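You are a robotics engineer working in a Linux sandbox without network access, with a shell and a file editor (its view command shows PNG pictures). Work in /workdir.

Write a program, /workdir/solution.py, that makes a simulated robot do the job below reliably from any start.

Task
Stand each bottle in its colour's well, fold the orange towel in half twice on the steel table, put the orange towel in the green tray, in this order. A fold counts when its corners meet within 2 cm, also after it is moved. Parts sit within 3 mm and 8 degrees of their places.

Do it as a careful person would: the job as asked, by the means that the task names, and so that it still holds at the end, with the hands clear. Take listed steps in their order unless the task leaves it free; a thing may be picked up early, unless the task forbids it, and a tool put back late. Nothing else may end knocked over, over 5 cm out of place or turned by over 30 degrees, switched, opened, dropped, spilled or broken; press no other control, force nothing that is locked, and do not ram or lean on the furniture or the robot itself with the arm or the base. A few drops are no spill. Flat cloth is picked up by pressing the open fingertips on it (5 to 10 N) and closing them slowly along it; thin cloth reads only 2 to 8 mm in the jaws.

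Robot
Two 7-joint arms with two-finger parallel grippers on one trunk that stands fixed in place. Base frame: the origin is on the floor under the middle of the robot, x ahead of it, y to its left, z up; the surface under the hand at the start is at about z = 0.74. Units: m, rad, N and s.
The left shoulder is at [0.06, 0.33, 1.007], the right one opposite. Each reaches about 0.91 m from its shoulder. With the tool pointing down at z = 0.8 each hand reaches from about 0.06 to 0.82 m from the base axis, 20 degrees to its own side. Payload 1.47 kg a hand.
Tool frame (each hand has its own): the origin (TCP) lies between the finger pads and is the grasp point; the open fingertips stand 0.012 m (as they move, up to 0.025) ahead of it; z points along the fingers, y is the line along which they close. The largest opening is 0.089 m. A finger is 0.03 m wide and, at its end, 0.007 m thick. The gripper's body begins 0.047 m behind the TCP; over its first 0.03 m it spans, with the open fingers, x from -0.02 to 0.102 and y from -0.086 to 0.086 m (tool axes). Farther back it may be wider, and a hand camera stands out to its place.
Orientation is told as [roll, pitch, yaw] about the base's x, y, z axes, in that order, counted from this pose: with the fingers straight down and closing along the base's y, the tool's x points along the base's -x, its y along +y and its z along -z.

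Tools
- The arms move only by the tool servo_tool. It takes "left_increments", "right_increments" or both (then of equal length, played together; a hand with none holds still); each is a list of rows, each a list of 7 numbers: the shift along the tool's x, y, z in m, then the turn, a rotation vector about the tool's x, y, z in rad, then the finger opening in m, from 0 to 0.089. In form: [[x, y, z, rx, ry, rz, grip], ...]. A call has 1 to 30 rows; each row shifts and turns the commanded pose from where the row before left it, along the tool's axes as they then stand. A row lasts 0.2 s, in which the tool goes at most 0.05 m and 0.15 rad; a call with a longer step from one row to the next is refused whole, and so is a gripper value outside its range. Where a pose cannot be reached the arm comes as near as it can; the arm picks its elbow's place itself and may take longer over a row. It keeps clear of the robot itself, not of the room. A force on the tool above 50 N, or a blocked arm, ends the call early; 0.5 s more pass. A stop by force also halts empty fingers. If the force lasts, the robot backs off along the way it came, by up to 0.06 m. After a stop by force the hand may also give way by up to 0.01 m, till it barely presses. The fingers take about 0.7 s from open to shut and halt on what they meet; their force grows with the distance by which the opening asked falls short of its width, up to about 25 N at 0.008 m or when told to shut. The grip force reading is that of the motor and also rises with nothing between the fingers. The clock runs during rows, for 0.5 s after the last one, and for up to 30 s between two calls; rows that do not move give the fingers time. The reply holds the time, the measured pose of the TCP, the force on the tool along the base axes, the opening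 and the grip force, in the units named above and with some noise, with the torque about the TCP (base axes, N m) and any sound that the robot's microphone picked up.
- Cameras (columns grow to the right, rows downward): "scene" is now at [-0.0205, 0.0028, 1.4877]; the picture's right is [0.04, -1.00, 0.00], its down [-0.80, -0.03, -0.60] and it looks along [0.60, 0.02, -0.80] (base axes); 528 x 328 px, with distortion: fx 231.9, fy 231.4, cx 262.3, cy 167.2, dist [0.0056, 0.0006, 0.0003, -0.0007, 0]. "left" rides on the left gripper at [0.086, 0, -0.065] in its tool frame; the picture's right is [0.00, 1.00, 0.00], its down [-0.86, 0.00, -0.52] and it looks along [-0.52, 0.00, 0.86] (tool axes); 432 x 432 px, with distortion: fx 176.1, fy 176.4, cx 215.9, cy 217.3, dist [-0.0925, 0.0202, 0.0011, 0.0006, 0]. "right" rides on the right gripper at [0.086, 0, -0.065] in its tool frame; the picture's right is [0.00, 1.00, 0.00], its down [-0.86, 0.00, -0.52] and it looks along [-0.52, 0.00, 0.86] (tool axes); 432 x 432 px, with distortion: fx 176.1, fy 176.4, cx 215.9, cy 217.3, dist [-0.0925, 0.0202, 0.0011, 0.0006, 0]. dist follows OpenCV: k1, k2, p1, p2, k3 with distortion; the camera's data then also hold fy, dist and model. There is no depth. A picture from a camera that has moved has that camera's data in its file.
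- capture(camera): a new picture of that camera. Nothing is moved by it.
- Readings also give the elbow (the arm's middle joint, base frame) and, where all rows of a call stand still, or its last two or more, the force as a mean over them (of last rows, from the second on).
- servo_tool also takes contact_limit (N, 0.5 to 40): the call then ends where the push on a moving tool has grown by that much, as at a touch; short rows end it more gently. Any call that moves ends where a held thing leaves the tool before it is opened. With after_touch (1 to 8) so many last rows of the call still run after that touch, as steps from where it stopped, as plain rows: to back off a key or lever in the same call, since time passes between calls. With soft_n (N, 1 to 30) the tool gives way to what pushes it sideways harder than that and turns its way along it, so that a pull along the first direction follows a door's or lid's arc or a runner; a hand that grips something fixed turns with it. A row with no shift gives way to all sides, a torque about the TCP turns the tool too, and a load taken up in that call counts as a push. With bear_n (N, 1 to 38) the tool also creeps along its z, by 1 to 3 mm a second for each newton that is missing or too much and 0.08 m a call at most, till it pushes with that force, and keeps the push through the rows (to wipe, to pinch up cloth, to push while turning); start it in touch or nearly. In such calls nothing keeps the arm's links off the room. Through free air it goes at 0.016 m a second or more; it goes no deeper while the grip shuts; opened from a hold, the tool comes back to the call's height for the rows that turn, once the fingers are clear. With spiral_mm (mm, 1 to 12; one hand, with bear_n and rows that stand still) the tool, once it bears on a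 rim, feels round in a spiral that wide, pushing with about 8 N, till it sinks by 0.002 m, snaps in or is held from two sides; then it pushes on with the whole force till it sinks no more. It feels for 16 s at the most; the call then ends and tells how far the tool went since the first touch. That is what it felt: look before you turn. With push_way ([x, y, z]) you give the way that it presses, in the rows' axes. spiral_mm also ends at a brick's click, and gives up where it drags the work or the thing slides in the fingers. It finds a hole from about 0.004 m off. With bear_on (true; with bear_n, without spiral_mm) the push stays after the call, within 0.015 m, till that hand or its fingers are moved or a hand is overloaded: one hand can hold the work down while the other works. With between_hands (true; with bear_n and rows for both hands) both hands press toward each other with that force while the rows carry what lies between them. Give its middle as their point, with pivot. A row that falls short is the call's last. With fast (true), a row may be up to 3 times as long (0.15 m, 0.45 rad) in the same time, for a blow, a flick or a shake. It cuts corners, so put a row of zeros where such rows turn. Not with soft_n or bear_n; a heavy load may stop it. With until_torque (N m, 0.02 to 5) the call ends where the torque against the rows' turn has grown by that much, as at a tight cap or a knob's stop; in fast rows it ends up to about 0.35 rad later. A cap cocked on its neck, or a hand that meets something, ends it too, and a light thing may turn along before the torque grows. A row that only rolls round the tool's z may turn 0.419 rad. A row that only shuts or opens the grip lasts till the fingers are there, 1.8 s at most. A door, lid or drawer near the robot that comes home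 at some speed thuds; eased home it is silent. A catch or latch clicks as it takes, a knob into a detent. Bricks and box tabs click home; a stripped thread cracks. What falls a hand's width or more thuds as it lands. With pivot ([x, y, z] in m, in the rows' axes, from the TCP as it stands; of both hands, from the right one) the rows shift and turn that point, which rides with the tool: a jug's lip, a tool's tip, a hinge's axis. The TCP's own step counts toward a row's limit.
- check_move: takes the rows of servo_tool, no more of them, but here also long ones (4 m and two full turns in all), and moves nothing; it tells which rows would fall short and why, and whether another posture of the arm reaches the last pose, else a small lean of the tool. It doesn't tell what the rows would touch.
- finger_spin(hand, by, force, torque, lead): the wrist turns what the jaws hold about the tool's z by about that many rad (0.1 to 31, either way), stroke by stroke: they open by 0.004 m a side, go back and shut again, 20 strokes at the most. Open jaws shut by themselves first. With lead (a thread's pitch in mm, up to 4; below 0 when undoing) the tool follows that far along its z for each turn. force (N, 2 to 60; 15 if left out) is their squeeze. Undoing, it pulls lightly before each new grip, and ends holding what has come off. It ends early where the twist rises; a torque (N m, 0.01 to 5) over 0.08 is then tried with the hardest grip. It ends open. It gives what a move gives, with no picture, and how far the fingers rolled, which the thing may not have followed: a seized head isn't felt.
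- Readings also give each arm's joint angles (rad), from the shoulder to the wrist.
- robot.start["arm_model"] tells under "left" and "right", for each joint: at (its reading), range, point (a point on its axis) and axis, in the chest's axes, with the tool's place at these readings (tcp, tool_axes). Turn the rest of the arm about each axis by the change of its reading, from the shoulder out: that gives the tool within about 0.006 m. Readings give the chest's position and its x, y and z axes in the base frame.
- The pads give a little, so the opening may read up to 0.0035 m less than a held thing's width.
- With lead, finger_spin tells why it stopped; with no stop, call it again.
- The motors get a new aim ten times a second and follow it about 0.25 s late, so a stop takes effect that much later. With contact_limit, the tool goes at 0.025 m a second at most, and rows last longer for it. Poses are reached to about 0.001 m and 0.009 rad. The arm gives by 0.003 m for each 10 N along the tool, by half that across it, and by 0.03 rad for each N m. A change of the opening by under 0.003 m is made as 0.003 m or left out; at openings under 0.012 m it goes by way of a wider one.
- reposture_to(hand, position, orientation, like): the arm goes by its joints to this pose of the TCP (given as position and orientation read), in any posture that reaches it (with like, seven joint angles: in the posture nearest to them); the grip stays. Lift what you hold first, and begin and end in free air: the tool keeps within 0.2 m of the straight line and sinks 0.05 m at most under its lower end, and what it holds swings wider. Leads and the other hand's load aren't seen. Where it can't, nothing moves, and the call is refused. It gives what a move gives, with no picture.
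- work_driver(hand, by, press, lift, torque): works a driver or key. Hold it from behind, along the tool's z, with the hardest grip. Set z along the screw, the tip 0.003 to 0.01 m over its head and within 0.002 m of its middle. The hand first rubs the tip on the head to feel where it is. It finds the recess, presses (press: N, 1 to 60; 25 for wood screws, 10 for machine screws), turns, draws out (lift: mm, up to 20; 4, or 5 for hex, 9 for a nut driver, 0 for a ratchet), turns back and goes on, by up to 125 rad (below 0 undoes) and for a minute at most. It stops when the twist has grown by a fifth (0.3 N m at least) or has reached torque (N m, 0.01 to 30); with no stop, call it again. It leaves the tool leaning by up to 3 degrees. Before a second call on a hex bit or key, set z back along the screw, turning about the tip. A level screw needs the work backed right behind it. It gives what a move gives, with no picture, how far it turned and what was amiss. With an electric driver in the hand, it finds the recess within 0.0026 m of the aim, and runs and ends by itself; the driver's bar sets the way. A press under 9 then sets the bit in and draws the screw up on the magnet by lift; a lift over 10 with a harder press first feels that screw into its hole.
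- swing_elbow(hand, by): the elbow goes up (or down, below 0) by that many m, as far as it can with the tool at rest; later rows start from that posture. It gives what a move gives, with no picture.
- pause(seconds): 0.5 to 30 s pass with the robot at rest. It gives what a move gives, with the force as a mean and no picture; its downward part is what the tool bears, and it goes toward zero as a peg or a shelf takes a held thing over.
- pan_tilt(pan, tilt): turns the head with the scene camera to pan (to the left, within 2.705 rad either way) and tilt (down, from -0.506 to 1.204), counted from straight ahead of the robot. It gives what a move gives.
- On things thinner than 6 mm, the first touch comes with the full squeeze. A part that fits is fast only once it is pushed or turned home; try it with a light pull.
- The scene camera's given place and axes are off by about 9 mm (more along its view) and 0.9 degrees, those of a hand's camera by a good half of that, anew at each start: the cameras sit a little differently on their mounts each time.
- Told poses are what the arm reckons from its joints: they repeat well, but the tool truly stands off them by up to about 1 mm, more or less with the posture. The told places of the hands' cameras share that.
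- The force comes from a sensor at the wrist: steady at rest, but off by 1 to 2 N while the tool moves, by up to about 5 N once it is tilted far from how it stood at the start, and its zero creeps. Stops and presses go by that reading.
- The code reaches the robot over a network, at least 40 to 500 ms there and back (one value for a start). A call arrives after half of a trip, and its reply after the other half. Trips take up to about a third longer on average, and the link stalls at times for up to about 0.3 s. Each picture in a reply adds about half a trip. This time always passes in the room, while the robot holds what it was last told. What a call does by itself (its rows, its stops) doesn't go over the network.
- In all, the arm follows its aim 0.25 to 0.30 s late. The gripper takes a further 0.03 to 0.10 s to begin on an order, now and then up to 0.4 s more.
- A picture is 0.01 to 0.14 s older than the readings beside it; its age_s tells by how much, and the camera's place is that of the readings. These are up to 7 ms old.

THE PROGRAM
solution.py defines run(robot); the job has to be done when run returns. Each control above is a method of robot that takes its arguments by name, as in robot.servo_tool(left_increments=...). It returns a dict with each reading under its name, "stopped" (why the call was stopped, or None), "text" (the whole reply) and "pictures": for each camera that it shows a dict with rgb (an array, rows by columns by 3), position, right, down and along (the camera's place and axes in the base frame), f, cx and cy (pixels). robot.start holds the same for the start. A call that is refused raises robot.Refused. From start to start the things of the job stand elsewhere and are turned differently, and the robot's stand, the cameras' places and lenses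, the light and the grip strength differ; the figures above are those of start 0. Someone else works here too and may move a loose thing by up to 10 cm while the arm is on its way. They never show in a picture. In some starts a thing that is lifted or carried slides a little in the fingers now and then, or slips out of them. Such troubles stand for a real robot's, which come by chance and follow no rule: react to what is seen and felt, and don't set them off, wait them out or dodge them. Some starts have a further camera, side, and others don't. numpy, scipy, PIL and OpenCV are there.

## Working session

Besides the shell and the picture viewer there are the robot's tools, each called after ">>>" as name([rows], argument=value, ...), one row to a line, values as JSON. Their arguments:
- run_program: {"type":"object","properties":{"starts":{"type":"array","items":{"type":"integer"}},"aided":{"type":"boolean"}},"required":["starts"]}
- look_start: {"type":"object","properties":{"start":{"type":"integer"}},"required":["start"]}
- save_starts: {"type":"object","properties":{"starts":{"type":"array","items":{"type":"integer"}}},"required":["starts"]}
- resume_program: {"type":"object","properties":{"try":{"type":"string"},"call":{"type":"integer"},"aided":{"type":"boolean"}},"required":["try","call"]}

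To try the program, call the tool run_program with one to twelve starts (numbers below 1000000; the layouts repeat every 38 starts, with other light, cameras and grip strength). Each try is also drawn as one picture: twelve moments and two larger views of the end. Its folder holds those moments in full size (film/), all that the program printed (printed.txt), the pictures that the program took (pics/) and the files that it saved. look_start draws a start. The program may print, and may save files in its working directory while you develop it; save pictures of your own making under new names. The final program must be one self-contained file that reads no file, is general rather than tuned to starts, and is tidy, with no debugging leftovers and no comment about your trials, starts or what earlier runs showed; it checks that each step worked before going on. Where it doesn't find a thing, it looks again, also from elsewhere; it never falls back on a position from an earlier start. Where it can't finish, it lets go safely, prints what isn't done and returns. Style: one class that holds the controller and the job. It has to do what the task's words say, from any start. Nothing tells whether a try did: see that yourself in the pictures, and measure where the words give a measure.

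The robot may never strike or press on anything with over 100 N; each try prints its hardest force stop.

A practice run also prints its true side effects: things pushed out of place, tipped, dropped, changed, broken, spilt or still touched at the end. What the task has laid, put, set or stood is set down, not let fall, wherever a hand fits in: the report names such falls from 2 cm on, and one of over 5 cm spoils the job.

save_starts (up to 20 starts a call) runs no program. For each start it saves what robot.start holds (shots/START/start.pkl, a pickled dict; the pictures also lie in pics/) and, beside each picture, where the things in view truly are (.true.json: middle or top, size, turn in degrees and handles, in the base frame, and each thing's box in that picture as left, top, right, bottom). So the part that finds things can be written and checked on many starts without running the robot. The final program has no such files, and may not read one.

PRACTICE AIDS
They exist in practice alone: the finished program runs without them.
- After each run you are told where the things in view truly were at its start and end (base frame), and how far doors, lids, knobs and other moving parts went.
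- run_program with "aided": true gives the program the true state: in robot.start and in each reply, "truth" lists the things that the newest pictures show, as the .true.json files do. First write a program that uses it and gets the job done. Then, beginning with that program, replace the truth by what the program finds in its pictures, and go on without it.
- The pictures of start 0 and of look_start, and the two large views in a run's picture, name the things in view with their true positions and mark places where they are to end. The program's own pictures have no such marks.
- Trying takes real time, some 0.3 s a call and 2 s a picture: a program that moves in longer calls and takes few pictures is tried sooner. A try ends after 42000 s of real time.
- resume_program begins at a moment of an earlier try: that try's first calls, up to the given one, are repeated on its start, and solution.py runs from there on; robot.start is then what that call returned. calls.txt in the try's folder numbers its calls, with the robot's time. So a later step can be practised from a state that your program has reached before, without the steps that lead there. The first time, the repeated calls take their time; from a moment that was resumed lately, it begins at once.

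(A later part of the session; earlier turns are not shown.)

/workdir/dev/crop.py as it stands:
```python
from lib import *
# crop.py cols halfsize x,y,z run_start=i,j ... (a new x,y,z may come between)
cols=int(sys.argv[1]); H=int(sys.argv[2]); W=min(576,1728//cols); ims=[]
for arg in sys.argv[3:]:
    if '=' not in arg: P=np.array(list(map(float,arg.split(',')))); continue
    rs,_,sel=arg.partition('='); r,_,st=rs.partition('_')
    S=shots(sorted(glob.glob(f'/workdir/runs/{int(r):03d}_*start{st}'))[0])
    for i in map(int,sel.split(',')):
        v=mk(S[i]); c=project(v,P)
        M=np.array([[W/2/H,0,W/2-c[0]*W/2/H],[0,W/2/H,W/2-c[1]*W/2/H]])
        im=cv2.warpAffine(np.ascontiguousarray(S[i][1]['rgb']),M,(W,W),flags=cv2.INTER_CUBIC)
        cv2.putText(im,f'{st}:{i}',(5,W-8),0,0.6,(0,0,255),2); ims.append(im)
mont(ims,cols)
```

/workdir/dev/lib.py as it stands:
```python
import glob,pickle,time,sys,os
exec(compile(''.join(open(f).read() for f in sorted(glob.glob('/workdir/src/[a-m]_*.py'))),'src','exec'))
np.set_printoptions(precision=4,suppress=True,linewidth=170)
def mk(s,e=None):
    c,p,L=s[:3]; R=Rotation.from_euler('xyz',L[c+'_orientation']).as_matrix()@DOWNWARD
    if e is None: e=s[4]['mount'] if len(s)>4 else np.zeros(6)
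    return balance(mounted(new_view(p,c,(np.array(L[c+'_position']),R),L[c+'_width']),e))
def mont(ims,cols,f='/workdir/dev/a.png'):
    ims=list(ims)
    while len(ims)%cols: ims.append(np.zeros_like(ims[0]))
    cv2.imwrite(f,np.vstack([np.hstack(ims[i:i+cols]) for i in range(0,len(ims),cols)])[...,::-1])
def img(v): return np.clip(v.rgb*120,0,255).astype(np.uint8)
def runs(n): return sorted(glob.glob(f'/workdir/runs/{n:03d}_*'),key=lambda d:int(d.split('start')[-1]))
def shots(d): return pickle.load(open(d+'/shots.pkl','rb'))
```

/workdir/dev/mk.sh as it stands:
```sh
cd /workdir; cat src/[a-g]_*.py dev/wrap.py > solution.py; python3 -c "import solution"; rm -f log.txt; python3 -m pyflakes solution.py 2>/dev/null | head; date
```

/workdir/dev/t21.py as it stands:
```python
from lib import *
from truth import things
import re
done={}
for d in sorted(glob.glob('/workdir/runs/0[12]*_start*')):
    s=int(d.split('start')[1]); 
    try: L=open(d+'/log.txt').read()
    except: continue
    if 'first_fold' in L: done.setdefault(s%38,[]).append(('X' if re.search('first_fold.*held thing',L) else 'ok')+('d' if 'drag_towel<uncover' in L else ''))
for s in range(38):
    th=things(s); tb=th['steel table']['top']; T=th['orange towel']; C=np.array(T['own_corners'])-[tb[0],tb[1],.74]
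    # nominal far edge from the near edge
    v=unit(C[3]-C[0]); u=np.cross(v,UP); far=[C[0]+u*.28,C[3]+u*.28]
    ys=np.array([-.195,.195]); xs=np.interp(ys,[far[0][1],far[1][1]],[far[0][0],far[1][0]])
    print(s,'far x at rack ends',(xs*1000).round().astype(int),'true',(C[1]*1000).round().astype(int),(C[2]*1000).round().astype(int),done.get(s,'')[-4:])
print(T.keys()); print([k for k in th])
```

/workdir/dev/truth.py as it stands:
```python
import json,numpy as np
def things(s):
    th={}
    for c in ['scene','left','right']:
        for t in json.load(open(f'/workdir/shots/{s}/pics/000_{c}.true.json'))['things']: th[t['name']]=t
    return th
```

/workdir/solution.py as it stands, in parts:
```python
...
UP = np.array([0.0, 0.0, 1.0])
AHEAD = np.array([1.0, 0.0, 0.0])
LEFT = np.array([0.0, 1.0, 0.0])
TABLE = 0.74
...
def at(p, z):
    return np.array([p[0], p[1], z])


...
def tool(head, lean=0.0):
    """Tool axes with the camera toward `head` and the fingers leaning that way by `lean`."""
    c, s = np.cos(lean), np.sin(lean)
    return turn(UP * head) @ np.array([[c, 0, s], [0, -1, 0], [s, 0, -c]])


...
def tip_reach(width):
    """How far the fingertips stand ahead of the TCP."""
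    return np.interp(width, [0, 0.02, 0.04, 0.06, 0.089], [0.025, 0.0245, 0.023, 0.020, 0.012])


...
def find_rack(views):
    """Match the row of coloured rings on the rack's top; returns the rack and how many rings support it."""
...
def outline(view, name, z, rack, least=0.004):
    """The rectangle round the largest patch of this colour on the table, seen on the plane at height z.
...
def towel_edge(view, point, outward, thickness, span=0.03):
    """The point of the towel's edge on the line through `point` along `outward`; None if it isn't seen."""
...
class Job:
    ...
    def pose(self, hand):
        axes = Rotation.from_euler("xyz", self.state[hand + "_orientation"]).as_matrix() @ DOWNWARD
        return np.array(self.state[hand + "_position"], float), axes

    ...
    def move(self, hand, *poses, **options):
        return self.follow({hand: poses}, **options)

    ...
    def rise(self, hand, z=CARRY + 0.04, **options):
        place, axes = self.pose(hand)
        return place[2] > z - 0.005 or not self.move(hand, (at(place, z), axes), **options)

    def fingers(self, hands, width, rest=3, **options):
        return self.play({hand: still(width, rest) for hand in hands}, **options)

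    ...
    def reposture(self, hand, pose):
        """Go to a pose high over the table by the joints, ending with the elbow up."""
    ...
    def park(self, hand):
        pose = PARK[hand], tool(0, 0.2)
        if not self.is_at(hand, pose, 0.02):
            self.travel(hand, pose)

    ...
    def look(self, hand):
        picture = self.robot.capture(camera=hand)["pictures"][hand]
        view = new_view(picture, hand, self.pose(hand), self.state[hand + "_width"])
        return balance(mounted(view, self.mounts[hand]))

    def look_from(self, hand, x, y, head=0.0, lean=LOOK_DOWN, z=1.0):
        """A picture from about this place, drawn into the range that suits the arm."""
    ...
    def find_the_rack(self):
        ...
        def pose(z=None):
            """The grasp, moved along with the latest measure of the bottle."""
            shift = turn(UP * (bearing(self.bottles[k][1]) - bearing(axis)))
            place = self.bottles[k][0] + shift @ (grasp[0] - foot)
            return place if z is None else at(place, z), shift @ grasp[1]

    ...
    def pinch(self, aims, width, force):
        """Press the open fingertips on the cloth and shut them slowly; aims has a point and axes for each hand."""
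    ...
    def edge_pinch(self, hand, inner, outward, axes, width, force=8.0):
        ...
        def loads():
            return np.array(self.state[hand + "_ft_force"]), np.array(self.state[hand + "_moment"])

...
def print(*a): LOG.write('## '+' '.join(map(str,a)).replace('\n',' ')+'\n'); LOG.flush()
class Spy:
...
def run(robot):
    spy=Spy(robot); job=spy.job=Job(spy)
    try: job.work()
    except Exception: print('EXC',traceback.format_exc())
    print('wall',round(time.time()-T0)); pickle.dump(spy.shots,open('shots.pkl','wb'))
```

```bash
cd /workdir/dev; python3 t21.py 2>&1 | head -45
```

```text
0 far x at rack ends [-91 -81] true [ -91 -214    1] [-81 208   1] ['ok', 'ok', 'ok']
1 far x at rack ends [-26 -24] true [ -29 -219   12] [-38 198  26] ['ok', 'okd']
2 far x at rack ends [-41 -35] true [ -42 -199    1] [-36 216   6] ['okd', 'okd']
3 far x at rack ends [-44 -45] true [ -43 -218    1] [-45 202   1] ['ok', 'ok']
4 far x at rack ends [-52 -51] true [ -52 -196    1] [-51 226   1] ['ok']
5 far x at rack ends [-55 -29] true [ -58 -223    1] [-38 193  23] ['okd']
6 far x at rack ends [-75 -83] true [ -75 -197    1] [-84 225   1] ['ok', 'ok']
7 far x at rack ends [-41 -61] true [ -42 -184    1] [-63 238   1] ['ok']
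8 far x at rack ends [  9 -12] true [  -2 -186   31] [-17 230  20] ['ok']
9 far x at rack ends [-70 -61] true [ -70 -211    1] [-61 212   1] ['ok']
10 far x at rack ends [-81 -81] true [ -81 -219    1] [-81 203   1] ['ok']
11 far x at rack ends [-51 -44] true [ -51 -214    1] [-44 208   1] ['ok']
12 far x at rack ends [-71 -29] true [ -73 -210    1] [-31 208   1] ['ok']
13 far x at rack ends [-71 -74] true [ -71 -220    1] [-74 202   1] ['ok']
14 far x at rack ends [-2 -6] true [ -15 -198   35] [-18 220  32] ['ok']
15 far x at rack ends [-42 -35] true [ -43 -220    1] [-38 199  13] ['ok', 'okd', 'ok']
16 far x at rack ends [-65 -44] true [ -67 -228    1] [-45 194   1] ['ok']
17 far x at rack ends [-55 -51] true [ -55 -214    1] [-51 208   1] ['ok']
18 far x at rack ends [-27 -21] true [ -31 -225    6] [-38 191  30] ['okd']
19 far x at rack ends [-88 -68] true [ -89 -226    1] [-68 196   1] ['ok']
20 far x at rack ends [-94 -40] true [ -96 -214    1] [-38 205   1] ['ok']
21 far x at rack ends [-98 -88] true [ -98 -204    1] [-87 218   1] ['ok']
22 far x at rack ends [-72 -85] true [ -72 -192    1] [-87 230   1] 
23 far x at rack ends [-63 -40] true [ -64 -211    1] [-39 210   1] ['ok']
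24 far x at rack ends [-62 -33] true [ -63 -205    1] [-33 213   1] ['X']
25 far x at rack ends [-8 12] true [ -16 -221   23] [  0 193  33] ['ok']
26 far x at rack ends [-75 -67] true [ -75 -204    1] [-67 219   1] ['ok']
27 far x at rack ends [-60 -32] true [ -62 -223    1] [-38 190  10] ['X']
28 far x at rack ends [-44 -63] true [ -44 -185    1] [-65 236   1] ['ok']
29 far x at rack ends [-43 -45] true [ -43 -213    1] [-45 207   1] ['ok', 'okd']
30 far x at rack ends [-55 -22] true [ -58 -222    1] [-38 196  29] ['okd']
31 far x at rack ends [-50 -50] true [ -50 -194    1] [-56 228   1] ['ok']
32 far x at rack ends [-40 -33] true [ -40 -222    1] [-38 196  17] ['ok']
33 far x at rack ends [-84 -78] true [ -84 -189    1] [-78 233   1] ['ok']
34 far x at rack ends [-70 -61] true [ -70 -211    1] [-61 212   1] ['ok']
35 far x at rack ends [-33 -26] true [ -36 -206   11] [-35 213  22] 
36 far x at rack ends [-85 -80] true [ -85 -225    1] [-80 197   1] ['ok', 'ok']
37 far x at rack ends [-55 -41] true [ -56 -225    1] [-41 197   1] ['ok', 'ok']
dict_keys(['name', 'centre', 'corners', 'top_z', 'own_corners', 'lies_open', 'box'])
['red care bottle', 'yellow care bottle', 'blue care bottle', 'green care bottle', 'white care bottle', 'purple care bottle', 'pink care bottle', 'orange towel', 'steel table', 'tray', 'green tray', 'leaflet']
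```

```bash
cd /workdir/dev; grep -n "pic4[0-9]" ../runs/023_start1015/log.txt | head; grep -n "settle_over<first_fold" ../runs/023_start1012/log.txt | grep pic; python3 crop.py 3 70 0.70,0.11,0.745 23_1015=44,46 0.70,0.18,0.745 23_1012=$(grep "left settle_over<first_fold" ../runs/023_start1012/log.txt | sed 's/.*pic\([0-9]*\).*/\1/' | head -1)
```

```text
289:214 pic40 left bottle_under<take_bottle
313:231 pic41 right look_from<empty_wells
323:234 pic42 right look_from<find_patch
327:237 pic43 right look_from<find_patch
334:242 pic44 left settle_over<first_fold
335:243 pic45 right settle_over<first_fold
357:257 pic46 right look_from<find_patch
274:194 pic34 left settle_over<first_fold
275:195 pic35 right settle_over<first_fold
```

View /workdir/dev/a.png

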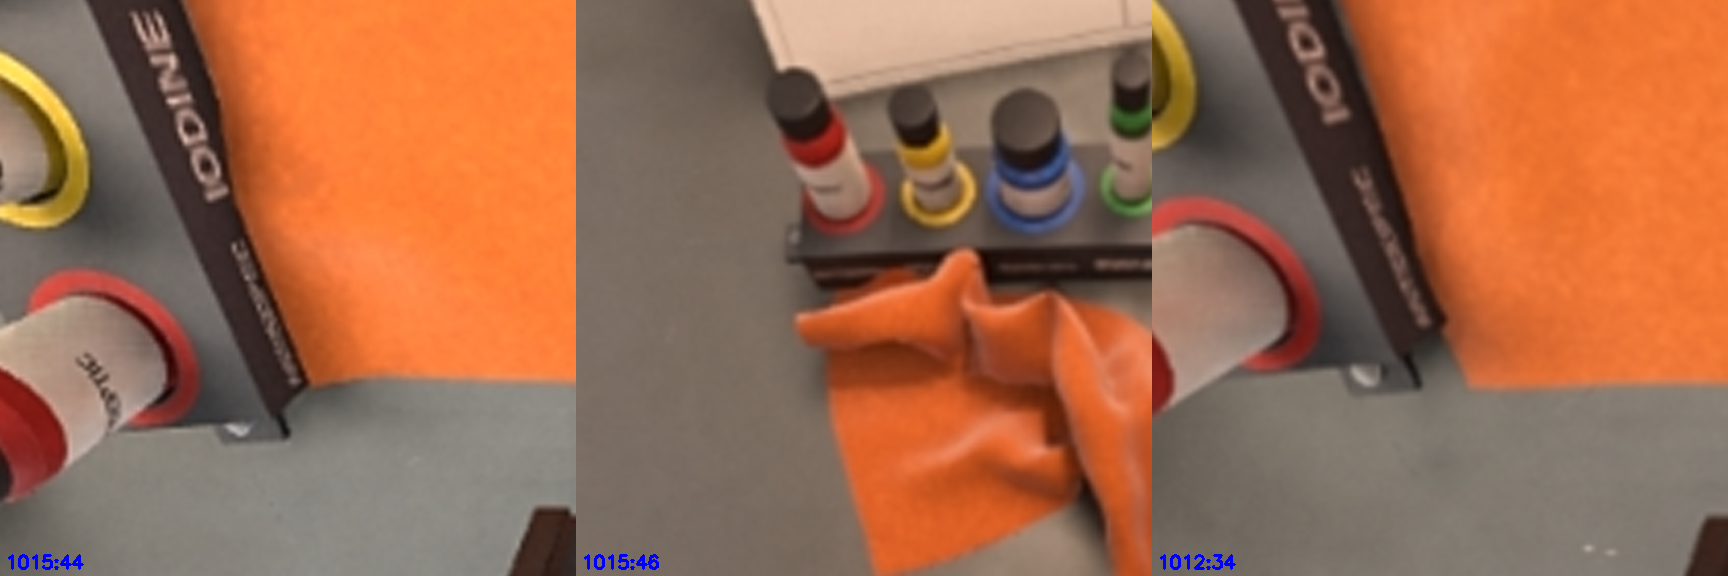

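```bash
cd /workdir; cat > dev/exp24.py <<'E'
RNG=np.random.default_rng()
class Exp(Job):
    def gap(self,tag):
        self.park('right')
        self.reposture('left',(at(self.rack[:3]+[-.22,.1,0],.9),tool(0,.75)))
        view=self.look('left')
        g=[towel_edge(view,self.rack[:3]+[-.055,y,0],AHEAD,.002,.04) for y in (-.02,.02,.06,.1,.12,.14,.16,.175)]
        C=np.array([t for t in self.robot.shots[-1][3] if 'towel' in t['name']][0]['own_corners'])-at(self.rack,TABLE)
        g=[None if p is None else int(round((p[0]-self.rack[0])*1000)) for p in g]
        print('RES',tag,'pic',len(self.robot.shots)-1,g,(C*1000).round().astype(int).tolist())
        return max([x for x in g if x is not None],default=0)<-48
    def slide(self,hand,point,shift,force,axes=tool(0)):
        width=.06; place=at(point,TABLE+tip_reach(width))
        self.move(hand,(place+UP*.1,axes),(place+UP*.03,axes),width=width)
        self.move(hand,(place-UP*.015,axes),speed=.003,contact_limit=2.5)
        self.fingers([hand],width,bear_n=force,bear_on=True); F=[]
        for _ in range(4):
            self.move(hand,(self.pose(hand)[0]+shift/4,axes),speed=.004,bear_n=force,bear_on=True); F.append(self.state[hand+'_ft_force'])
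        print('RES  slide',force,shift,F); self.rise(hand)
    def pull(self,hand,point,shift):
        axes=tool(np.pi/2*0); self.move(hand,(at(point,.86),axes))
        self.pinch({hand:(point,axes)},.047,8); F=[]
        self.move(hand,(self.pose(hand)[0]+UP*.004,axes),speed=.004)
        for _ in range(5):
            self.move(hand,(self.pose(hand)[0]+shift/5,axes),speed=.004,rest=2); F.append((self.state[hand+'_ft_force'],self.state[hand+'_width']))
        print('RES  pull',shift,F); self.fingers([hand],.047); self.rise(hand)
    def work(self):
        self.find_the_rack(); self.park('left')
        view=self.look_from("right", self.rack[0] - 0.36, self.rack[1], z=1.05); self.rack=find_rack([view])[0]
        towel=self.towel=outline(view,'towel',TABLE+.003,self.rack); print('RES rack',self.rack,'far',np.percentile(towel.border[:,0],[90,98,100])-self.rack[0])
        self.gap('start'); R=at(self.rack,TABLE); kind=int(RNG.integers(3)); print('RES kind',kind)
        if kind==0:
            self.slide('left',R+[-.12,.15,0],-AHEAD*.025,5)
            if self.gap('5'): return
            self.slide('left',R+[-.12,.15,0],-AHEAD*.025,14)
            if self.gap('14'): return
            self.slide('left',R+[-.12,.15,0],-AHEAD*.025,30)
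            if self.gap('30'): return
        if kind==1:
            self.slide('left',R+[-.11,.15,0],LEFT*.04-AHEAD*.015,14)
            if self.gap('side14'): return
            self.slide('left',R+[-.11,.15,0],LEFT*.04-AHEAD*.015,30)
            if self.gap('side30'): return
        self.pull('left',R+[-.11,.15,0],-AHEAD*.04)
        self.gap('pull')
def run(robot):
    spy=Spy(robot); job=spy.job=Exp(spy)
    try: job.work()
    except Exception: print('EXC',traceback.format_exc())
    print('wall',round(time.time()-T0)); pickle.dump(spy.shots,open('shots.pkl','wb'))
E
sh dev/mk.sh; cat dev/exp24.py >> solution.py; python3 -c "import solution"; rm -f log.txt
```

```text
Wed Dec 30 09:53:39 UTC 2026
```

>>> run_program(starts=[24,62,100,138,1012,27,65,103,141,1015], aided=true)

```text
start 24: the program ran to its end; ended at 113 s after 55 calls; force stops 0; side effects: none; picture: runs/024_start24/film.png
truly, at the start (base frame, m): red care bottle middle [0.743, 0.35, 0.784], turned 139.0 degrees; yellow care bottle middle [0.469, 0.305, 0.779], turned -21.0 degrees; blue care bottle middle [0.479, 0.417, 0.774], turned 2.0 degrees; green care bottle middle [0.562, 0.404, 0.787], turned -63.0 degrees; white care bottle middle [0.586, 0.26, 0.777], turned 17.0 degrees; purple care bottle middle [0.429, 0.36, 0.782], turned 44.0 degrees; pink care bottle middle [0.605, 0.487, 0.772], turned 114.0 degrees; orange towel middle [0.556, 0.016, 0.741], its own corners [[0.398, -0.191, 0.741], [0.677, -0.205, 0.741], [0.707, 0.213, 0.741], [0.429, 0.23, 0.741]], 100% lying open; steel table top [0.74, 0.0, 0.74], turned -90.0 degrees; tray top [0.612, -0.422, 0.744], turned -90.0 degrees; green tray middle [0.612, -0.422, 0.755], turned -90.0 degrees
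truly, at the end (base frame, m): red care bottle middle [0.743, 0.35, 0.784], turned 139.0 degrees; yellow care bottle middle [0.469, 0.305, 0.779], turned -21.0 degrees; blue care bottle middle [0.479, 0.417, 0.774], turned 2.0 degrees; green care bottle middle [0.562, 0.404, 0.787], turned -63.0 degrees; white care bottle middle [0.586, 0.26, 0.777], turned 17.0 degrees; purple care bottle middle [0.429, 0.36, 0.782], turned 44.0 degrees; pink care bottle middle [0.605, 0.487, 0.772], turned 114.0 degrees; orange towel middle [0.555, 0.069, 0.744], its own corners [[0.431, -0.154, 0.741], [0.702, -0.092, 0.741], [0.707, 0.209, 0.745], [0.453, 0.262, 0.741]], 85% lying open; steel table top [0.74, 0.0, 0.74], turned -90.0 degrees; tray top [0.612, -0.422, 0.744], turned -90.0 degrees; leaflet middle [0.946, -0.007, 0.873], turned -74.0 degrees; green tray middle [0.612, -0.422, 0.755], turned -90.0 degrees

start 62: the program ran to its end; ended at 90 s after 55 calls; force stops 0; side effects: none; picture: runs/024_start62/film.png
truly, at the start (base frame, m): red care bottle middle [0.743, 0.35, 0.784], turned 139.0 degrees; yellow care bottle middle [0.469, 0.305, 0.779], turned -21.0 degrees; blue care bottle middle [0.479, 0.417, 0.774], turned 2.0 degrees; green care bottle middle [0.562, 0.404, 0.787], turned -63.0 degrees; white care bottle middle [0.586, 0.26, 0.777], turned 17.0 degrees; purple care bottle middle [0.429, 0.36, 0.782], turned 44.0 degrees; pink care bottle middle [0.605, 0.487, 0.772], turned 114.0 degrees; orange towel middle [0.556, 0.016, 0.741], its own corners [[0.398, -0.191, 0.741], [0.677, -0.205, 0.741], [0.707, 0.213, 0.741], [0.429, 0.23, 0.741]], 100% lying open; steel table top [0.74, 0.0, 0.74], turned -90.0 degrees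; tray top [0.612, -0.422, 0.744], turned -90.0 degrees
truly, at the end (base frame, m): red care bottle middle [0.743, 0.35, 0.784], turned 139.0 degrees; yellow care bottle middle [0.469, 0.305, 0.779], turned -21.0 degrees; blue care bottle middle [0.479, 0.417, 0.774], turned 2.0 degrees; green care bottle middle [0.562, 0.404, 0.787], turned -63.0 degrees; white care bottle middle [0.586, 0.26, 0.777], turned 17.0 degrees; purple care bottle middle [0.429, 0.36, 0.782], turned 44.0 degrees; pink care bottle middle [0.605, 0.487, 0.772], turned 114.0 degrees; orange towel middle [0.561, 0.068, 0.744], its own corners [[0.43, -0.149, 0.741], [0.702, -0.1, 0.741], [0.7, 0.21, 0.741], [0.468, 0.267, 0.741]], 84% lying open; steel table top [0.74, 0.0, 0.74], turned -90.0 degrees; tray top [0.612, -0.422, 0.744], turned -90.0 degrees; green tray middle [0.612, -0.422, 0.755], turned -90.0 degrees; leaflet middle [0.946, -0.007, 0.873], turned -74.0 degrees

start 100: the program ran to its end; ended at 51 s after 25 calls; force stops 0; side effects: none; picture: runs/024_start100/film.png
truly, at the start (base frame, m): red care bottle middle [0.743, 0.35, 0.784], turned 139.0 degrees; yellow care bottle middle [0.469, 0.305, 0.779], turned -21.0 degrees; blue care bottle middle [0.479, 0.417, 0.774], turned 2.0 degrees; green care bottle middle [0.562, 0.404, 0.787], turned -63.0 degrees; white care bottle middle [0.586, 0.26, 0.777], turned 17.0 degrees; purple care bottle middle [0.429, 0.36, 0.782], turned 44.0 degrees; pink care bottle middle [0.605, 0.487, 0.772], turned 114.0 degrees; orange towel middle [0.556, 0.016, 0.741], its own corners [[0.398, -0.191, 0.741], [0.677, -0.205, 0.741], [0.707, 0.213, 0.741], [0.429, 0.23, 0.741]], 100% lying open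; steel table top [0.74, 0.0, 0.74], turned -90.0 degrees; tray top [0.612, -0.422, 0.744], turned -90.0 degrees; green tray middle [0.612, -0.422, 0.755], turned -90.0 degrees
truly, at the end (base frame, m): red care bottle middle [0.743, 0.35, 0.784], turned 139.0 degrees; yellow care bottle middle [0.469, 0.305, 0.779], turned -21.0 degrees; blue care bottle middle [0.479, 0.417, 0.774], turned 2.0 degrees; green care bottle middle [0.562, 0.404, 0.787], turned -63.0 degrees; white care bottle middle [0.586, 0.26, 0.777], turned 17.0 degrees; purple care bottle middle [0.429, 0.36, 0.782], turned 44.0 degrees; pink care bottle middle [0.605, 0.487, 0.772], turned 114.0 degrees; orange towel middle [0.557, 0.037, 0.742], its own corners [[0.411, -0.176, 0.741], [0.691, -0.167, 0.741], [0.704, 0.208, 0.751], [0.435, 0.246, 0.741]], 97% lying open; steel table top [0.74, 0.0, 0.74], turned -90.0 degrees; tray top [0.612, -0.422, 0.744], turned -90.0 degrees; leaflet middle [0.946, -0.007, 0.873], turned -74.0 degrees; green tray middle [0.612, -0.422, 0.755], turned -90.0 degrees

start 138: the program ran to its end; ended at 93 s after 55 calls; force stops 0; side effects: none; picture: runs/024_start138/film.png
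truly, at the start (base frame, m): red care bottle middle [0.743, 0.35, 0.784], turned 139.0 degrees; yellow care bottle middle [0.469, 0.305, 0.779], turned -21.0 degrees; blue care bottle middle [0.479, 0.417, 0.774], turned 2.0 degrees; green care bottle middle [0.562, 0.404, 0.787], turned -63.0 degrees; white care bottle middle [0.586, 0.26, 0.777], turned 17.0 degrees; purple care bottle middle [0.429, 0.36, 0.782], turned 44.0 degrees; pink care bottle middle [0.605, 0.487, 0.772], turned 114.0 degrees; orange towel middle [0.556, 0.016, 0.741], its own corners [[0.398, -0.191, 0.741], [0.677, -0.205, 0.741], [0.707, 0.213, 0.741], [0.429, 0.23, 0.741]], 100% lying open; steel table top [0.74, 0.0, 0.74], turned -90.0 degrees; tray top [0.612, -0.422, 0.744], turned -90.0 degrees
truly, at the end (base frame, m): red care bottle middle [0.743, 0.35, 0.784], turned 139.0 degrees; yellow care bottle middle [0.469, 0.305, 0.779], turned -21.0 degrees; blue care bottle middle [0.479, 0.417, 0.774], turned 2.0 degrees; green care bottle middle [0.562, 0.404, 0.787], turned -63.0 degrees; white care bottle middle [0.586, 0.26, 0.777], turned 17.0 degrees; purple care bottle middle [0.429, 0.36, 0.782], turned 44.0 degrees; pink care bottle middle [0.605, 0.487, 0.772], turned 114.0 degrees; orange towel middle [0.552, 0.071, 0.745], its own corners [[0.436, -0.153, 0.741], [0.702, -0.083, 0.741], [0.7, 0.21, 0.749], [0.445, 0.264, 0.741]], 83% lying open; steel table top [0.74, 0.0, 0.74], turned -90.0 degrees; tray top [0.612, -0.422, 0.744], turned -90.0 degrees; leaflet middle [0.946, -0.007, 0.873], turned -74.0 degrees; green tray middle [0.612, -0.422, 0.755], turned -90.0 degrees

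start 1012: the program ran to its end; ended at 36 s after 21 calls; force stops 0; side effects: none; picture: runs/024_start1012/film.png
truly, at the start (base frame, m): red care bottle middle [0.743, 0.35, 0.784], turned 139.0 degrees; yellow care bottle middle [0.469, 0.305, 0.779], turned -21.0 degrees; blue care bottle middle [0.479, 0.417, 0.774], turned 2.0 degrees; green care bottle middle [0.562, 0.404, 0.787], turned -63.0 degrees; white care bottle middle [0.586, 0.26, 0.777], turned 17.0 degrees; purple care bottle middle [0.429, 0.36, 0.782], turned 44.0 degrees; pink care bottle middle [0.605, 0.487, 0.772], turned 114.0 degrees; orange towel middle [0.556, 0.016, 0.741], its own corners [[0.398, -0.191, 0.741], [0.677, -0.205, 0.741], [0.707, 0.213, 0.741], [0.429, 0.23, 0.741]], 100% lying open; steel table top [0.74, 0.0, 0.74], turned -90.0 degrees; tray top [0.612, -0.422, 0.744], turned -90.0 degrees
truly, at the end (base frame, m): red care bottle middle [0.743, 0.35, 0.784], turned 139.0 degrees; yellow care bottle middle [0.469, 0.305, 0.779], turned -21.0 degrees; blue care bottle middle [0.479, 0.417, 0.774], turned 2.0 degrees; green care bottle middle [0.562, 0.404, 0.787], turned -63.0 degrees; white care bottle middle [0.586, 0.26, 0.777], turned 17.0 degrees; purple care bottle middle [0.429, 0.36, 0.782], turned 44.0 degrees; pink care bottle middle [0.605, 0.487, 0.772], turned 114.0 degrees; orange towel middle [0.555, 0.019, 0.741], its own corners [[0.4, -0.19, 0.741], [0.68, -0.198, 0.741], [0.702, 0.21, 0.75], [0.429, 0.231, 0.741]], 100% lying open; steel table top [0.74, 0.0, 0.74], turned -90.0 degrees; tray top [0.612, -0.422, 0.744], turned -90.0 degrees; leaflet middle [0.946, -0.007, 0.873], turned -74.0 degrees; green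 tray middle [0.612, -0.422, 0.755], turned -90.0 degrees

start 27: the program ran to its end; ended at 80 s after 45 calls; force stops 0; side effects: none; picture: runs/024_start27/film.png
truly, at the start (base frame, m): red care bottle middle [0.703, 0.218, 0.784], turned -55.0 degrees; yellow care bottle middle [0.451, 0.405, 0.779], turned 15.0 degrees; blue care bottle middle [0.438, 0.275, 0.774], turned 81.0 degrees; green care bottle middle [0.491, 0.297, 0.787], turned -90.0 degrees; white care bottle middle [0.513, 0.364, 0.777], turned 171.0 degrees; purple care bottle middle [0.583, 0.441, 0.782], turned 49.0 degrees; pink care bottle middle [0.452, 0.211, 0.772], turned 20.0 degrees; orange towel middle [0.556, -0.052, 0.741], its own corners [[0.398, -0.258, 0.741], [0.678, -0.273, 0.741], [0.702, 0.14, 0.75], [0.429, 0.163, 0.741]], 100% lying open; steel table top [0.74, -0.05, 0.74], turned -90.0 degrees; tray top [0.629, -0.445, 0.744], turned -113.0 degrees; green tray middle [0.629, -0.445, 0.755], turned -113.0 degrees
truly, at the end (base frame, m): red care bottle middle [0.703, 0.218, 0.784], turned -55.0 degrees; yellow care bottle middle [0.451, 0.405, 0.779], turned 15.0 degrees; blue care bottle middle [0.438, 0.275, 0.774], turned 81.0 degrees; green care bottle middle [0.491, 0.297, 0.787], turned -90.0 degrees; white care bottle middle [0.513, 0.364, 0.777], turned 171.0 degrees; purple care bottle middle [0.583, 0.441, 0.782], turned 49.0 degrees; pink care bottle middle [0.452, 0.211, 0.772], turned 20.0 degrees; orange towel middle [0.567, 0.047, 0.747], its own corners [[0.416, -0.145, 0.741], [0.696, -0.119, 0.741], [0.702, 0.133, 0.751], [0.524, 0.257, 0.741]], 74% lying open; steel table top [0.74, -0.05, 0.74], turned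 -90.0 degrees; tray top [0.629, -0.445, 0.744], turned -113.0 degrees; leaflet middle [0.955, -0.031, 0.873], turned -80.0 degrees; green tray middle [0.629, -0.445, 0.755], turned -113.0 degrees

start 65: the program ran to its end; ended at 77 s after 45 calls; force stops 0; side effects: none; picture: runs/024_start65/film.png
truly, at the start (base frame, m): red care bottle middle [0.702, 0.218, 0.784], turned -55.0 degrees; yellow care bottle middle [0.451, 0.406, 0.779], turned 15.0 degrees; blue care bottle middle [0.438, 0.275, 0.774], turned 81.0 degrees; green care bottle middle [0.491, 0.297, 0.787], turned -90.0 degrees; white care bottle middle [0.513, 0.365, 0.777], turned 171.0 degrees; purple care bottle middle [0.583, 0.441, 0.782], turned 49.0 degrees; pink care bottle middle [0.452, 0.211, 0.772], turned 20.0 degrees; orange towel middle [0.556, -0.051, 0.741], its own corners [[0.398, -0.258, 0.741], [0.678, -0.273, 0.741], [0.702, 0.14, 0.75], [0.429, 0.163, 0.741]], 100% lying open; steel table top [0.74, -0.05, 0.74], turned -90.0 degrees; tray top [0.63, -0.445, 0.744], turned -113.0 degrees
truly, at the end (base frame, m): red care bottle middle [0.702, 0.218, 0.784], turned -55.0 degrees; yellow care bottle middle [0.451, 0.406, 0.779], turned 15.0 degrees; blue care bottle middle [0.438, 0.275, 0.774], turned 81.0 degrees; green care bottle middle [0.491, 0.297, 0.787], turned -90.0 degrees; white care bottle middle [0.513, 0.365, 0.777], turned 171.0 degrees; purple care bottle middle [0.583, 0.441, 0.782], turned 49.0 degrees; pink care bottle middle [0.452, 0.211, 0.772], turned 20.0 degrees; orange towel middle [0.568, 0.031, 0.745], its own corners [[0.419, -0.167, 0.741], [0.698, -0.147, 0.741], [0.702, 0.135, 0.741], [0.499, 0.24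, 0.741]], 82% lying open; steel table top [0.74, -0.05, 0.74], turned -90.0 degrees; tray top [0.63, -0.445, 0.744], turned -113.0 degrees; green tray middle [0.63, -0.445, 0.755], turned -113.0 degrees; leaflet middle [0.955, -0.03, 0.873], turned -80.0 degrees

start 103: the program ran to its end; ended at 96 s after 55 calls; force stops 1, the hardest at 65 N; side effects: none; picture: runs/024_start103/film.png
truly, at the start (base frame, m): red care bottle middle [0.703, 0.218, 0.784], turned -55.0 degrees; yellow care bottle middle [0.451, 0.405, 0.779], turned 15.0 degrees; blue care bottle middle [0.438, 0.275, 0.774], turned 81.0 degrees; green care bottle middle [0.491, 0.297, 0.787], turned -90.0 degrees; white care bottle middle [0.513, 0.364, 0.777], turned 171.0 degrees; purple care bottle middle [0.583, 0.441, 0.782], turned 49.0 degrees; pink care bottle middle [0.452, 0.211, 0.772], turned 20.0 degrees; orange towel middle [0.556, -0.052, 0.741], its own corners [[0.398, -0.258, 0.741], [0.678, -0.273, 0.741], [0.702, 0.14, 0.75], [0.429, 0.163, 0.741]], 100% lying open; steel table top [0.74, -0.05, 0.74], turned -90.0 degrees; tray top [0.629, -0.445, 0.744], turned -113.0 degrees; green tray middle [0.629, -0.445, 0.755], turned -113.0 degrees
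truly, at the end (base frame, m): red care bottle middle [0.703, 0.218, 0.784], turned -55.0 degrees; yellow care bottle middle [0.451, 0.405, 0.779], turned 15.0 degrees; blue care bottle middle [0.438, 0.275, 0.774], turned 81.0 degrees; green care bottle middle [0.491, 0.297, 0.787], turned -90.0 degrees; white care bottle middle [0.513, 0.364, 0.777], turned 171.0 degrees; purple care bottle middle [0.583, 0.441, 0.782], turned 49.0 degrees; pink care bottle middle [0.452, 0.211, 0.772], turned 20.0 degrees; orange towel middle [0.567, -0.008, 0.743], its own corners [[0.421, -0.215, 0.741], [0.701, -0.206, 0.741], [0.702, 0.125, 0.741], [0.466, 0.204, 0.741]], 88% lying open; steel table top [0.74, -0.05, 0.74], turned -90.0 degrees; tray top [0.629, -0.445, 0.744], turned -113.0 degrees; leaflet middle [0.955, -0.031, 0.873], turned -80.0 degrees; green tray middle [0.629, -0.445, 0.755], turned -113.0 degrees

start 141: the program ran to its end; ended at 57 s after 25 calls; force stops 0; side effects: none; picture: runs/024_start141/film.png
truly, at the start (base frame, m): red care bottle middle [0.703, 0.218, 0.784], turned -55.0 degrees; yellow care bottle middle [0.451, 0.405, 0.779], turned 15.0 degrees; blue care bottle middle [0.438, 0.275, 0.774], turned 81.0 degrees; green care bottle middle [0.491, 0.297, 0.787], turned -90.0 degrees; white care bottle middle [0.513, 0.364, 0.777], turned 171.0 degrees; purple care bottle middle [0.583, 0.441, 0.782], turned 49.0 degrees; pink care bottle middle [0.452, 0.211, 0.772], turned 20.0 degrees; orange towel middle [0.556, -0.052, 0.741], its own corners [[0.398, -0.258, 0.741], [0.678, -0.273, 0.741], [0.702, 0.14, 0.75], [0.429, 0.163, 0.741]], 100% lying open; steel table top [0.74, -0.05, 0.74],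 turned -90.0 degrees; tray top [0.629, -0.445, 0.744], turned -113.0 degrees
truly, at the end (base frame, m): red care bottle middle [0.703, 0.218, 0.784], turned -55.0 degrees; yellow care bottle middle [0.451, 0.405, 0.779], turned 15.0 degrees; blue care bottle middle [0.438, 0.275, 0.774], turned 81.0 degrees; green care bottle middle [0.491, 0.297, 0.787], turned -90.0 degrees; white care bottle middle [0.513, 0.364, 0.777], turned 171.0 degrees; purple care bottle middle [0.583, 0.441, 0.782], turned 49.0 degrees; pink care bottle middle [0.452, 0.211, 0.772], turned 20.0 degrees; orange towel middle [0.56, -0.039, 0.741], its own corners [[0.404, -0.244, 0.741], [0.685, -0.254, 0.741], [0.702, 0.132, 0.741], [0.44, 0.177, 0.741]], 98% lying open; steel table top [0.74, -0.05, 0.74], turned -90.0 degrees; tray top [0.629, -0.445, 0.744], turned -113.0 degrees; green tray middle [0.629, -0.445, 0.755], turned -113.0 degrees; leaflet middle [0.955, -0.031, 0.873], turned -80.0 degrees

start 1015: the program ran to its end; ended at 80 s after 45 calls; force stops 0; side effects: none; picture: runs/024_start1015/film.png
truly, at the start (base frame, m): red care bottle middle [0.703, 0.218, 0.784], turned -55.0 degrees; yellow care bottle middle [0.451, 0.405, 0.779], turned 15.0 degrees; blue care bottle middle [0.438, 0.275, 0.774], turned 81.0 degrees; green care bottle middle [0.491, 0.297, 0.787], turned -90.0 degrees; white care bottle middle [0.513, 0.364, 0.777], turned 171.0 degrees; purple care bottle middle [0.583, 0.441, 0.782], turned 49.0 degrees; pink care bottle middle [0.452, 0.211, 0.772], turned 20.0 degrees; orange towel middle [0.556, -0.052, 0.741], its own corners [[0.398, -0.258, 0.741], [0.678, -0.273, 0.741], [0.702, 0.14, 0.75],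 [0.429, 0.163, 0.741]], 100% lying open; steel table top [0.74, -0.05, 0.74], turned -90.0 degrees; tray top [0.629, -0.445, 0.744], turned -113.0 degrees
truly, at the end (base frame, m): red care bottle middle [0.703, 0.218, 0.784], turned -55.0 degrees; yellow care bottle middle [0.451, 0.405, 0.779], turned 15.0 degrees; blue care bottle middle [0.438, 0.275, 0.774], turned 81.0 degrees; green care bottle middle [0.491, 0.297, 0.787], turned -90.0 degrees; white care bottle middle [0.513, 0.364, 0.777], turned 171.0 degrees; purple care bottle middle [0.583, 0.441, 0.782], turned 49.0 degrees; pink care bottle middle [0.452, 0.211, 0.772], turned 20.0 degrees; orange towel middle [0.567, 0.039, 0.745], its own corners [[0.419, -0.159, 0.741], [0.699, -0.139, 0.741], [0.694, 0.112, 0.763], [0.489, 0.25, 0.741]], 82% lying open; steel table top [0.74, -0.05, 0.74], turned -90.0 degrees; tray top [0.629, -0.445, 0.744], turned -113.0 degrees; green tray middle [0.629, -0.445, 0.755], turned -113.0 degrees; leaflet middle [0.955, -0.031, 0.873], turned -80.0 degrees
```

```bash
cd /workdir; for s in 24 62 100 138 1012 27 65 103 141 1015; do echo "== $s"; grep -E "RES|EXC" runs/024_start$s/log.txt | sed 's/## RES//; s/, /,/g' | cut -c1-230; done
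```

```text
== 24
 rack [0.744  0.     0.7703 0.    ] far [-0.034 -0.03  -0.028]
 start pic 3 [-43,-39,-40,-40,-38,-35,-33,-33] [[-346,-191,1],[-67,-205,1],[-37,213,1],[-315,230,1]]
 kind 0
  slide 5 [-0.025 -0.    -0.   ] [[1.8,0.3,3.2],[3.6,0.3,4.3],[3.4,0.3,3.9],[4.4,0.9,5.6]]
 5 pic 4 [-46,-42,-42,-42,-44,-41,-35,-33] [[-341,-182,1],[-60,-185,1],[-36,213,1],[-309,239,1]]
  slide 14 [-0.025 -0.    -0.   ] [[1.9,0.2,12.3],[3.0,0.1,12.5],[4.4,0.4,10.9],[3.9,0.9,8.4]]
 14 pic 5 [-53,-49,-50,-46,-52,-45,-33,-33] [[-335,-182,1],[-55,-168,1],[-38,213,1],[-311,240,1]]
  slide 30 [-0.025 -0.    -0.   ] [[2.4,0.4,12.3],[4.5,1.7,16.5],[9.0,1.7,26.1],[8.8,-0.2,21.8]]
 30 pic 6 [-49,-52,-53,-58,-61,-63,-35,-33] [[-322,-156,1],[-43,-124,1],[-45,211,2],[-282,259,1]]
  pull [-0.04 -0.   -0.  ] [([2.0,0.8,2.6],0.0039),([3.8,1.2,2.4],0.0039),([5.3,1.4,1.4],0.0039),([6.3,2.0,1.1],0.0035),([8.9,2.6,0.6],0.0039)]
 pull pic 7 [-50,-60,-65,-68,-72,-74,-37,-33] [[-313,-154,1],[-42,-92,1],[-37,209,5],[-291,262,1]]
== 62
 rack [0.74   0.01   0.7703 0.    ] far [-0.034 -0.03  -0.03 ]
 start pic 3 [-40,-35,-34,-34,-33,-31,-29,-29] [[-342,-201,1],[-63,-215,1],[-33,203,1],[-311,220,1]]
 kind 0
  slide 5 [-0.025 -0.    -0.   ] [[2.4,-0.2,3.5],[3.4,0.2,4.9],[3.3,0.1,4.5],[3.9,0.0,4.7]]
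 5 pic 4 [-42,-39,-39,-40,-39,-33,-29,-30] [[-341,-198,1],[-60,-207,1],[-39,200,10],[-310,223,1]]
  slide 14 [-0.025 -0.    -0.   ] [[2.2,0.2,12.8],[4.4,0.3,11.3],[5.1,0.2,10.9],[5.4,0.5,9.2]]
 14 pic 5 [-47,-43,-39,-48,-45,-38,-30,-30] [[-335,-193,1],[-55,-189,1],[-40,201,1],[-305,229,1]]
  slide 30 [-0.025 -0.    -0.   ] [[1.9,-0.2,8.0],[4.1,0.2,8.6],[5.6,-0.1,20.3],[6.2,-0.9,19.7]]
 30 pic 6 [-42,-40,-32,-32,-34,-28,-28,-32] [[-322,-159,1],[-42,-148,1],[-44,201,1],[-250,255,1]]
  pull [-0.04 -0.   -0.  ] [([6.3,1.6,0.9],0.0026),([13.9,3.4,-0.1],0.0026),([20.9,4.6,-1.7],0.0026),([25.9,4.5,-2.2],0.0026),([30.0,4.6,-2.9],0.0026)]
 pull pic 7 [-46,-53,-55,-58,-56,-41,-30,-31] [[-310,-159,1],[-38,-110,1],[-40,200,1],[-272,257,1]]
== 100
 rack [0.748  0.     0.7703 0.    ] far [-0.034 -0.03  -0.03 ]
 start pic 3 [-44,-40,-40,-41,-40,-36,-35,-34] [[-350,-191,1],[-71,-205,1],[-41,213,1],[-319,230,1]]
 kind 2
  pull [-0.04 -0.   -0.  ] [([2.6,0.4,2.9],0.002),([6.5,1.9,1.6],0.002),([12.7,3.7,0.5],0.002),([20.1,5.2,-0.3],0.002),([26.1,6.5,-0.2],0.002)]
 pull pic 4 [-49,-44,-43,-41,-47,-50,-36,-33] [[-337,-176,1],[-57,-167,1],[-44,208,11],[-313,246,1]]
== 138
 rack [ 0.75   -0.006   0.7703  0.    ] far [-0.038 -0.034 -0.032]
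 start pic 3 [-43,-39,-39,-41,-41,-39,-37,-36] [[-352,-185,1],[-73,-199,1],[-43,219,1],[-321,236,1]]
 kind 0
  slide 5 [-0.025 -0.    -0.   ] [[0.4,0.2,5.6],[3.5,0.1,4.3],[3.6,0.6,4.2],[8.6,0.2,3.8]]
 5 pic 4 [-43,-39,-40,-42,-42,-40,-39,-37] [[-352,-182,1],[-72,-194,1],[-46,219,4],[-314,239,1]]
  slide 14 [-0.025 -0.    -0.   ] [[1.6,0.2,12.1],[4.0,0.4,10.7],[4.0,0.6,9.4],[4.4,0.9,9.0]]
 14 pic 5 [-52,-49,-49,-48,-56,-52,-41,-35] [[-342,-177,1],[-62,-167,1],[-42,219,1],[-319,245,1]]
  slide 30 [-0.025 -0.    -0.   ] [[3.4,-0.3,10.0],[2.2,0.3,9.0],[3.0,2.5,22.1],[3.2,-2.0,24.0]]
 30 pic 6 [-50,-57,-60,-65,-70,-67,-49,-35] [[-324,-151,1],[-48,-116,1],[-52,217,2],[-302,254,1]]
  pull [-0.04 -0.   -0.  ] [([7.7,4.3,1.6],0.0043),([12.9,6.3,0.5],0.0043),([19.6,8.5,-0.4],0.004),([22.6,8.4,-0.5],0.004),([24.0,8.3,-0.5],0.004)]
 pull pic 7 [-47,-61,-71,-77,-83,-87,-69,-41] [[-314,-147,1],[-48,-77,1],[-50,216,9],[-305,270,1]]
== 1012
 rack [0.754  0.006  0.7703 0.    ] far [-0.034 -0.028 -0.028]
 start pic 3 [-58,-54,-55,-55,-53,-51,-49,-49] [[-356,-197,1],[-77,-211,1],[-47,207,1],[-325,224,1]]
 kind 0
  slide 5 [-0.025 -0.    -0.   ] [[2.3,0.0,3.2],[3.4,-0.1,4.6],[3.7,-0.2,3.9],[3.5,0.4,4.5]]
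 5 pic 4 [-59,-55,-56,-58,-58,-55,-50,-49] [[-354,-196,1],[-74,-204,1],[-52,204,10],[-325,225,1]]
== 27
 rack [ 0.744  -0.042   0.7703  0.    ] far [-0.034 -0.03  -0.028]
 start pic 3 [-41,-38,-39,-38,-35,-32,-32,-32] [[-346,-216,1],[-66,-231,1],[-42,182,10],[-315,205,1]]
 kind 1
  slide 14 [-0.015  0.04   0.   ] [[1.0,-2.0,11.7],[2.9,-2.8,13.7],[6.6,-4.6,11.6],[7.0,-6.4,13.9]]
 side14 pic 4 [-43,-36,-31,-42,-35,-34,-33,-32] [[-336,-192,1],[-55,-198,1],[-42,177,13],[-304,230,1]]
  slide 30 [-0.015  0.04   0.   ] [[1.8,-3.7,12.2],[4.0,-7.3,16.7],[0.6,-3.4,23.6],[2.9,-9.8,28.4]]
 side30 pic 5 [-42,-42,-37,-34,-33,-33,-27,-24] [[-328,-99,1],[-48,-117,1],[-42,170,21],[-195,297,1]]
  pull [-0.04 -0.   -0.  ] [([2.4,-1.3,3.1],0.005),([3.8,-1.6,2.6],0.005),([6.6,-3.5,1.3],0.005),([8.4,-4.0,1.3],0.005),([6.1,-2.4,1.3],0.0036)]
 pull pic 6 [-55,-66,-74,-73,-36,-34,-33,-33] [[-328,-103,1],[-48,-77,1],[-42,175,11],[-220,299,1]]
== 65
 rack [ 0.742  -0.042   0.7703  0.    ] far [-0.02  -0.02  -0.018]
 start pic 3 [None,None,None,None,None,None,None,None] [[-344,-216,1],[-64,-231,1],[-40,182,10],[-313,205,1]]
 kind 1
  slide 14 [-0.015  0.04   0.   ] [[0.3,-2.1,12.0],[2.8,-3.7,12.9],[7.1,-5.0,11.5],[7.2,-5.6,14.8]]
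 side14 pic 4 [None,None,None,None,None,None,None,None] [[-332,-189,1],[-51,-193,1],[-40,178,5],[-300,233,1]]
  slide 30 [-0.015  0.04   0.   ] [[4.0,-3.7,11.9],[4.6,-5.4,13.3],[0.6,-4.8,36.5],[1.6,-4.9,23.9]]
 side30 pic 5 [None,None,None,None,None,None,None,None] [[-325,-106,1],[-44,-117,1],[-41,179,1],[-196,291,1]]
  pull [-0.04 -0.   -0.  ] [([2.2,-0.8,2.3],0.0043),([5.8,-3.0,0.7],0.0043),([9.7,-4.8,-0.5],0.0043),([11.5,-5.2,-1.0],0.004),([16.0,-6.5,-1.5],0.004)]
 pull pic 6 [None,None,None,None,None,None,None,None] [[-323,-125,1],[-44,-105,1],[-40,177,1],[-243,282,1]]
== 103
 rack [ 0.748  -0.04    0.7703  0.    ] far [-0.034 -0.03  -0.026]
 start pic 3 [-50,-48,-47,-46,-41,-40,-40,-40] [[-350,-218,1],[-70,-233,1],[-46,180,10],[-319,203,1]]
 kind 0
  slide 5 [-0.025 -0.    -0.   ] [[1.8,0.1,4.2],[2.4,0.0,5.1],[3.6,-0.4,4.5],[3.6,-0.8,4.5]]
 5 pic 4 [-49,-46,-46,-45,-42,-42,-46,-48] [[-349,-217,1],[-69,-232,1],[-49,176,1],[-316,205,1]]
  slide 14 [-0.025 -0.    -0.   ] [[2.2,0.0,12.1],[5.0,-0.5,10.3],[5.3,-1.1,10.8],[8.7,-1.7,9.2]]
 14 pic 5 [-50,-47,-43,-46,-41,-40,-44,-44] [[-345,-211,1],[-65,-220,1],[-46,175,1],[-316,210,1]]
  slide 30 [-0.025 -0.    -0.   ] [[2.8,-1.2,9.7],[9.2,-1.5,12.0],[10.6,0.4,24.4],[8.1,1.0,27.9]]
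 30 pic 6 [-53,-48,-49,-51,-39,-40,-46,-48] [[-331,-189,1],[-51,-182,1],[-49,171,1],[-279,230,1]]
  pull [-0.04 -0.   -0.  ] [([6.3,-3.2,1.2],0.0031),([12.0,-5.7,1.1],0.0031),([20.8,-9.4,-0.5],0.0031),([27.4,-11.8,-1.3],0.0031),([29.4,-12.0,-2.0],0.0031)]
 pull pic 7 [-50,-46,-46,-44,-36,-39,-43,None] [[-327,-175,1],[-47,-166,1],[-46,165,1],[-282,244,1]]
== 141
 rack [ 0.738  -0.052   0.7703  0.    ] far [-0.03   -0.0256 -0.02  ]
 start pic 3 [-43,-38,-39,-38,-36,-33,-33,-33] [[-340,-206,1],[-60,-221,1],[-36,192,10],[-309,215,1]]
 kind 2
  pull [-0.04 -0.   -0.  ] [([5.6,-1.6,2.3],0.0026),([7.2,-1.9,1.3],0.0023),([7.2,-1.9,1.2],0.0023),([6.8,-1.4,1.0],0.0023),([6.9,-1.7,0.6],0.0023)]
 pull pic 4 [-43,-37,-32,-43,-39,-32,-35,-38] [[-334,-192,1],[-53,-202,1],[-36,184,1],[-298,229,1]]
== 1015
 rack [ 0.738  -0.046   0.7703  0.    ] far [-0.032 -0.028 -0.026]
 start pic 3 [-40,-36,-36,-35,-32,-28,-28,-28] [[-340,-212,1],[-60,-227,1],[-36,186,10],[-309,209,1]]
 kind 1
  slide 14 [-0.015  0.04   0.   ] [[1.1,-2.2,12.9],[1.8,-3.7,12.6],[3.8,-4.5,13.6],[6.6,-5.8,11.8]]
 side14 pic 4 [-41,-34,-30,-31,-30,-33,-32,-30] [[-326,-175,1],[-46,-180,1],[-36,180,10],[-277,245,1]]
  slide 30 [-0.015  0.04   0.   ] [[1.4,-2.3,11.7],[1.1,-5.5,18.1],[1.7,-3.5,18.4],[3.8,-3.4,28.1]]
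 side30 pic 5 [-39,-40,-37,-32,-29,-27,None,-35] [[-318,-110,1],[-38,-114,1],[-36,158,27],[-252,267,1]]
  pull [-0.04 -0.   -0.  ] [([1.5,-0.4,3.8],0.0035),([3.5,-1.4,3.2],0.0035),([7.4,-2.8,1.4],0.0035),([12.0,-4.4,0.2],0.0035),([13.3,-4.9,-0.5],0.0032)]
 pull pic 6 [-43,-47,-48,-46,-31,-29,-27,-30] [[-319,-113,1],[-39,-93,1],[-44,158,23],[-249,296,1]]
```

```bash
cd /workdir/dev; python3 crop.py 3 55 0.705,0.16,0.745 24_62=3,7 24_138=7 0.705,0.10,0.745 24_103=3,7 24_141=4
```

```text
(no output)
```

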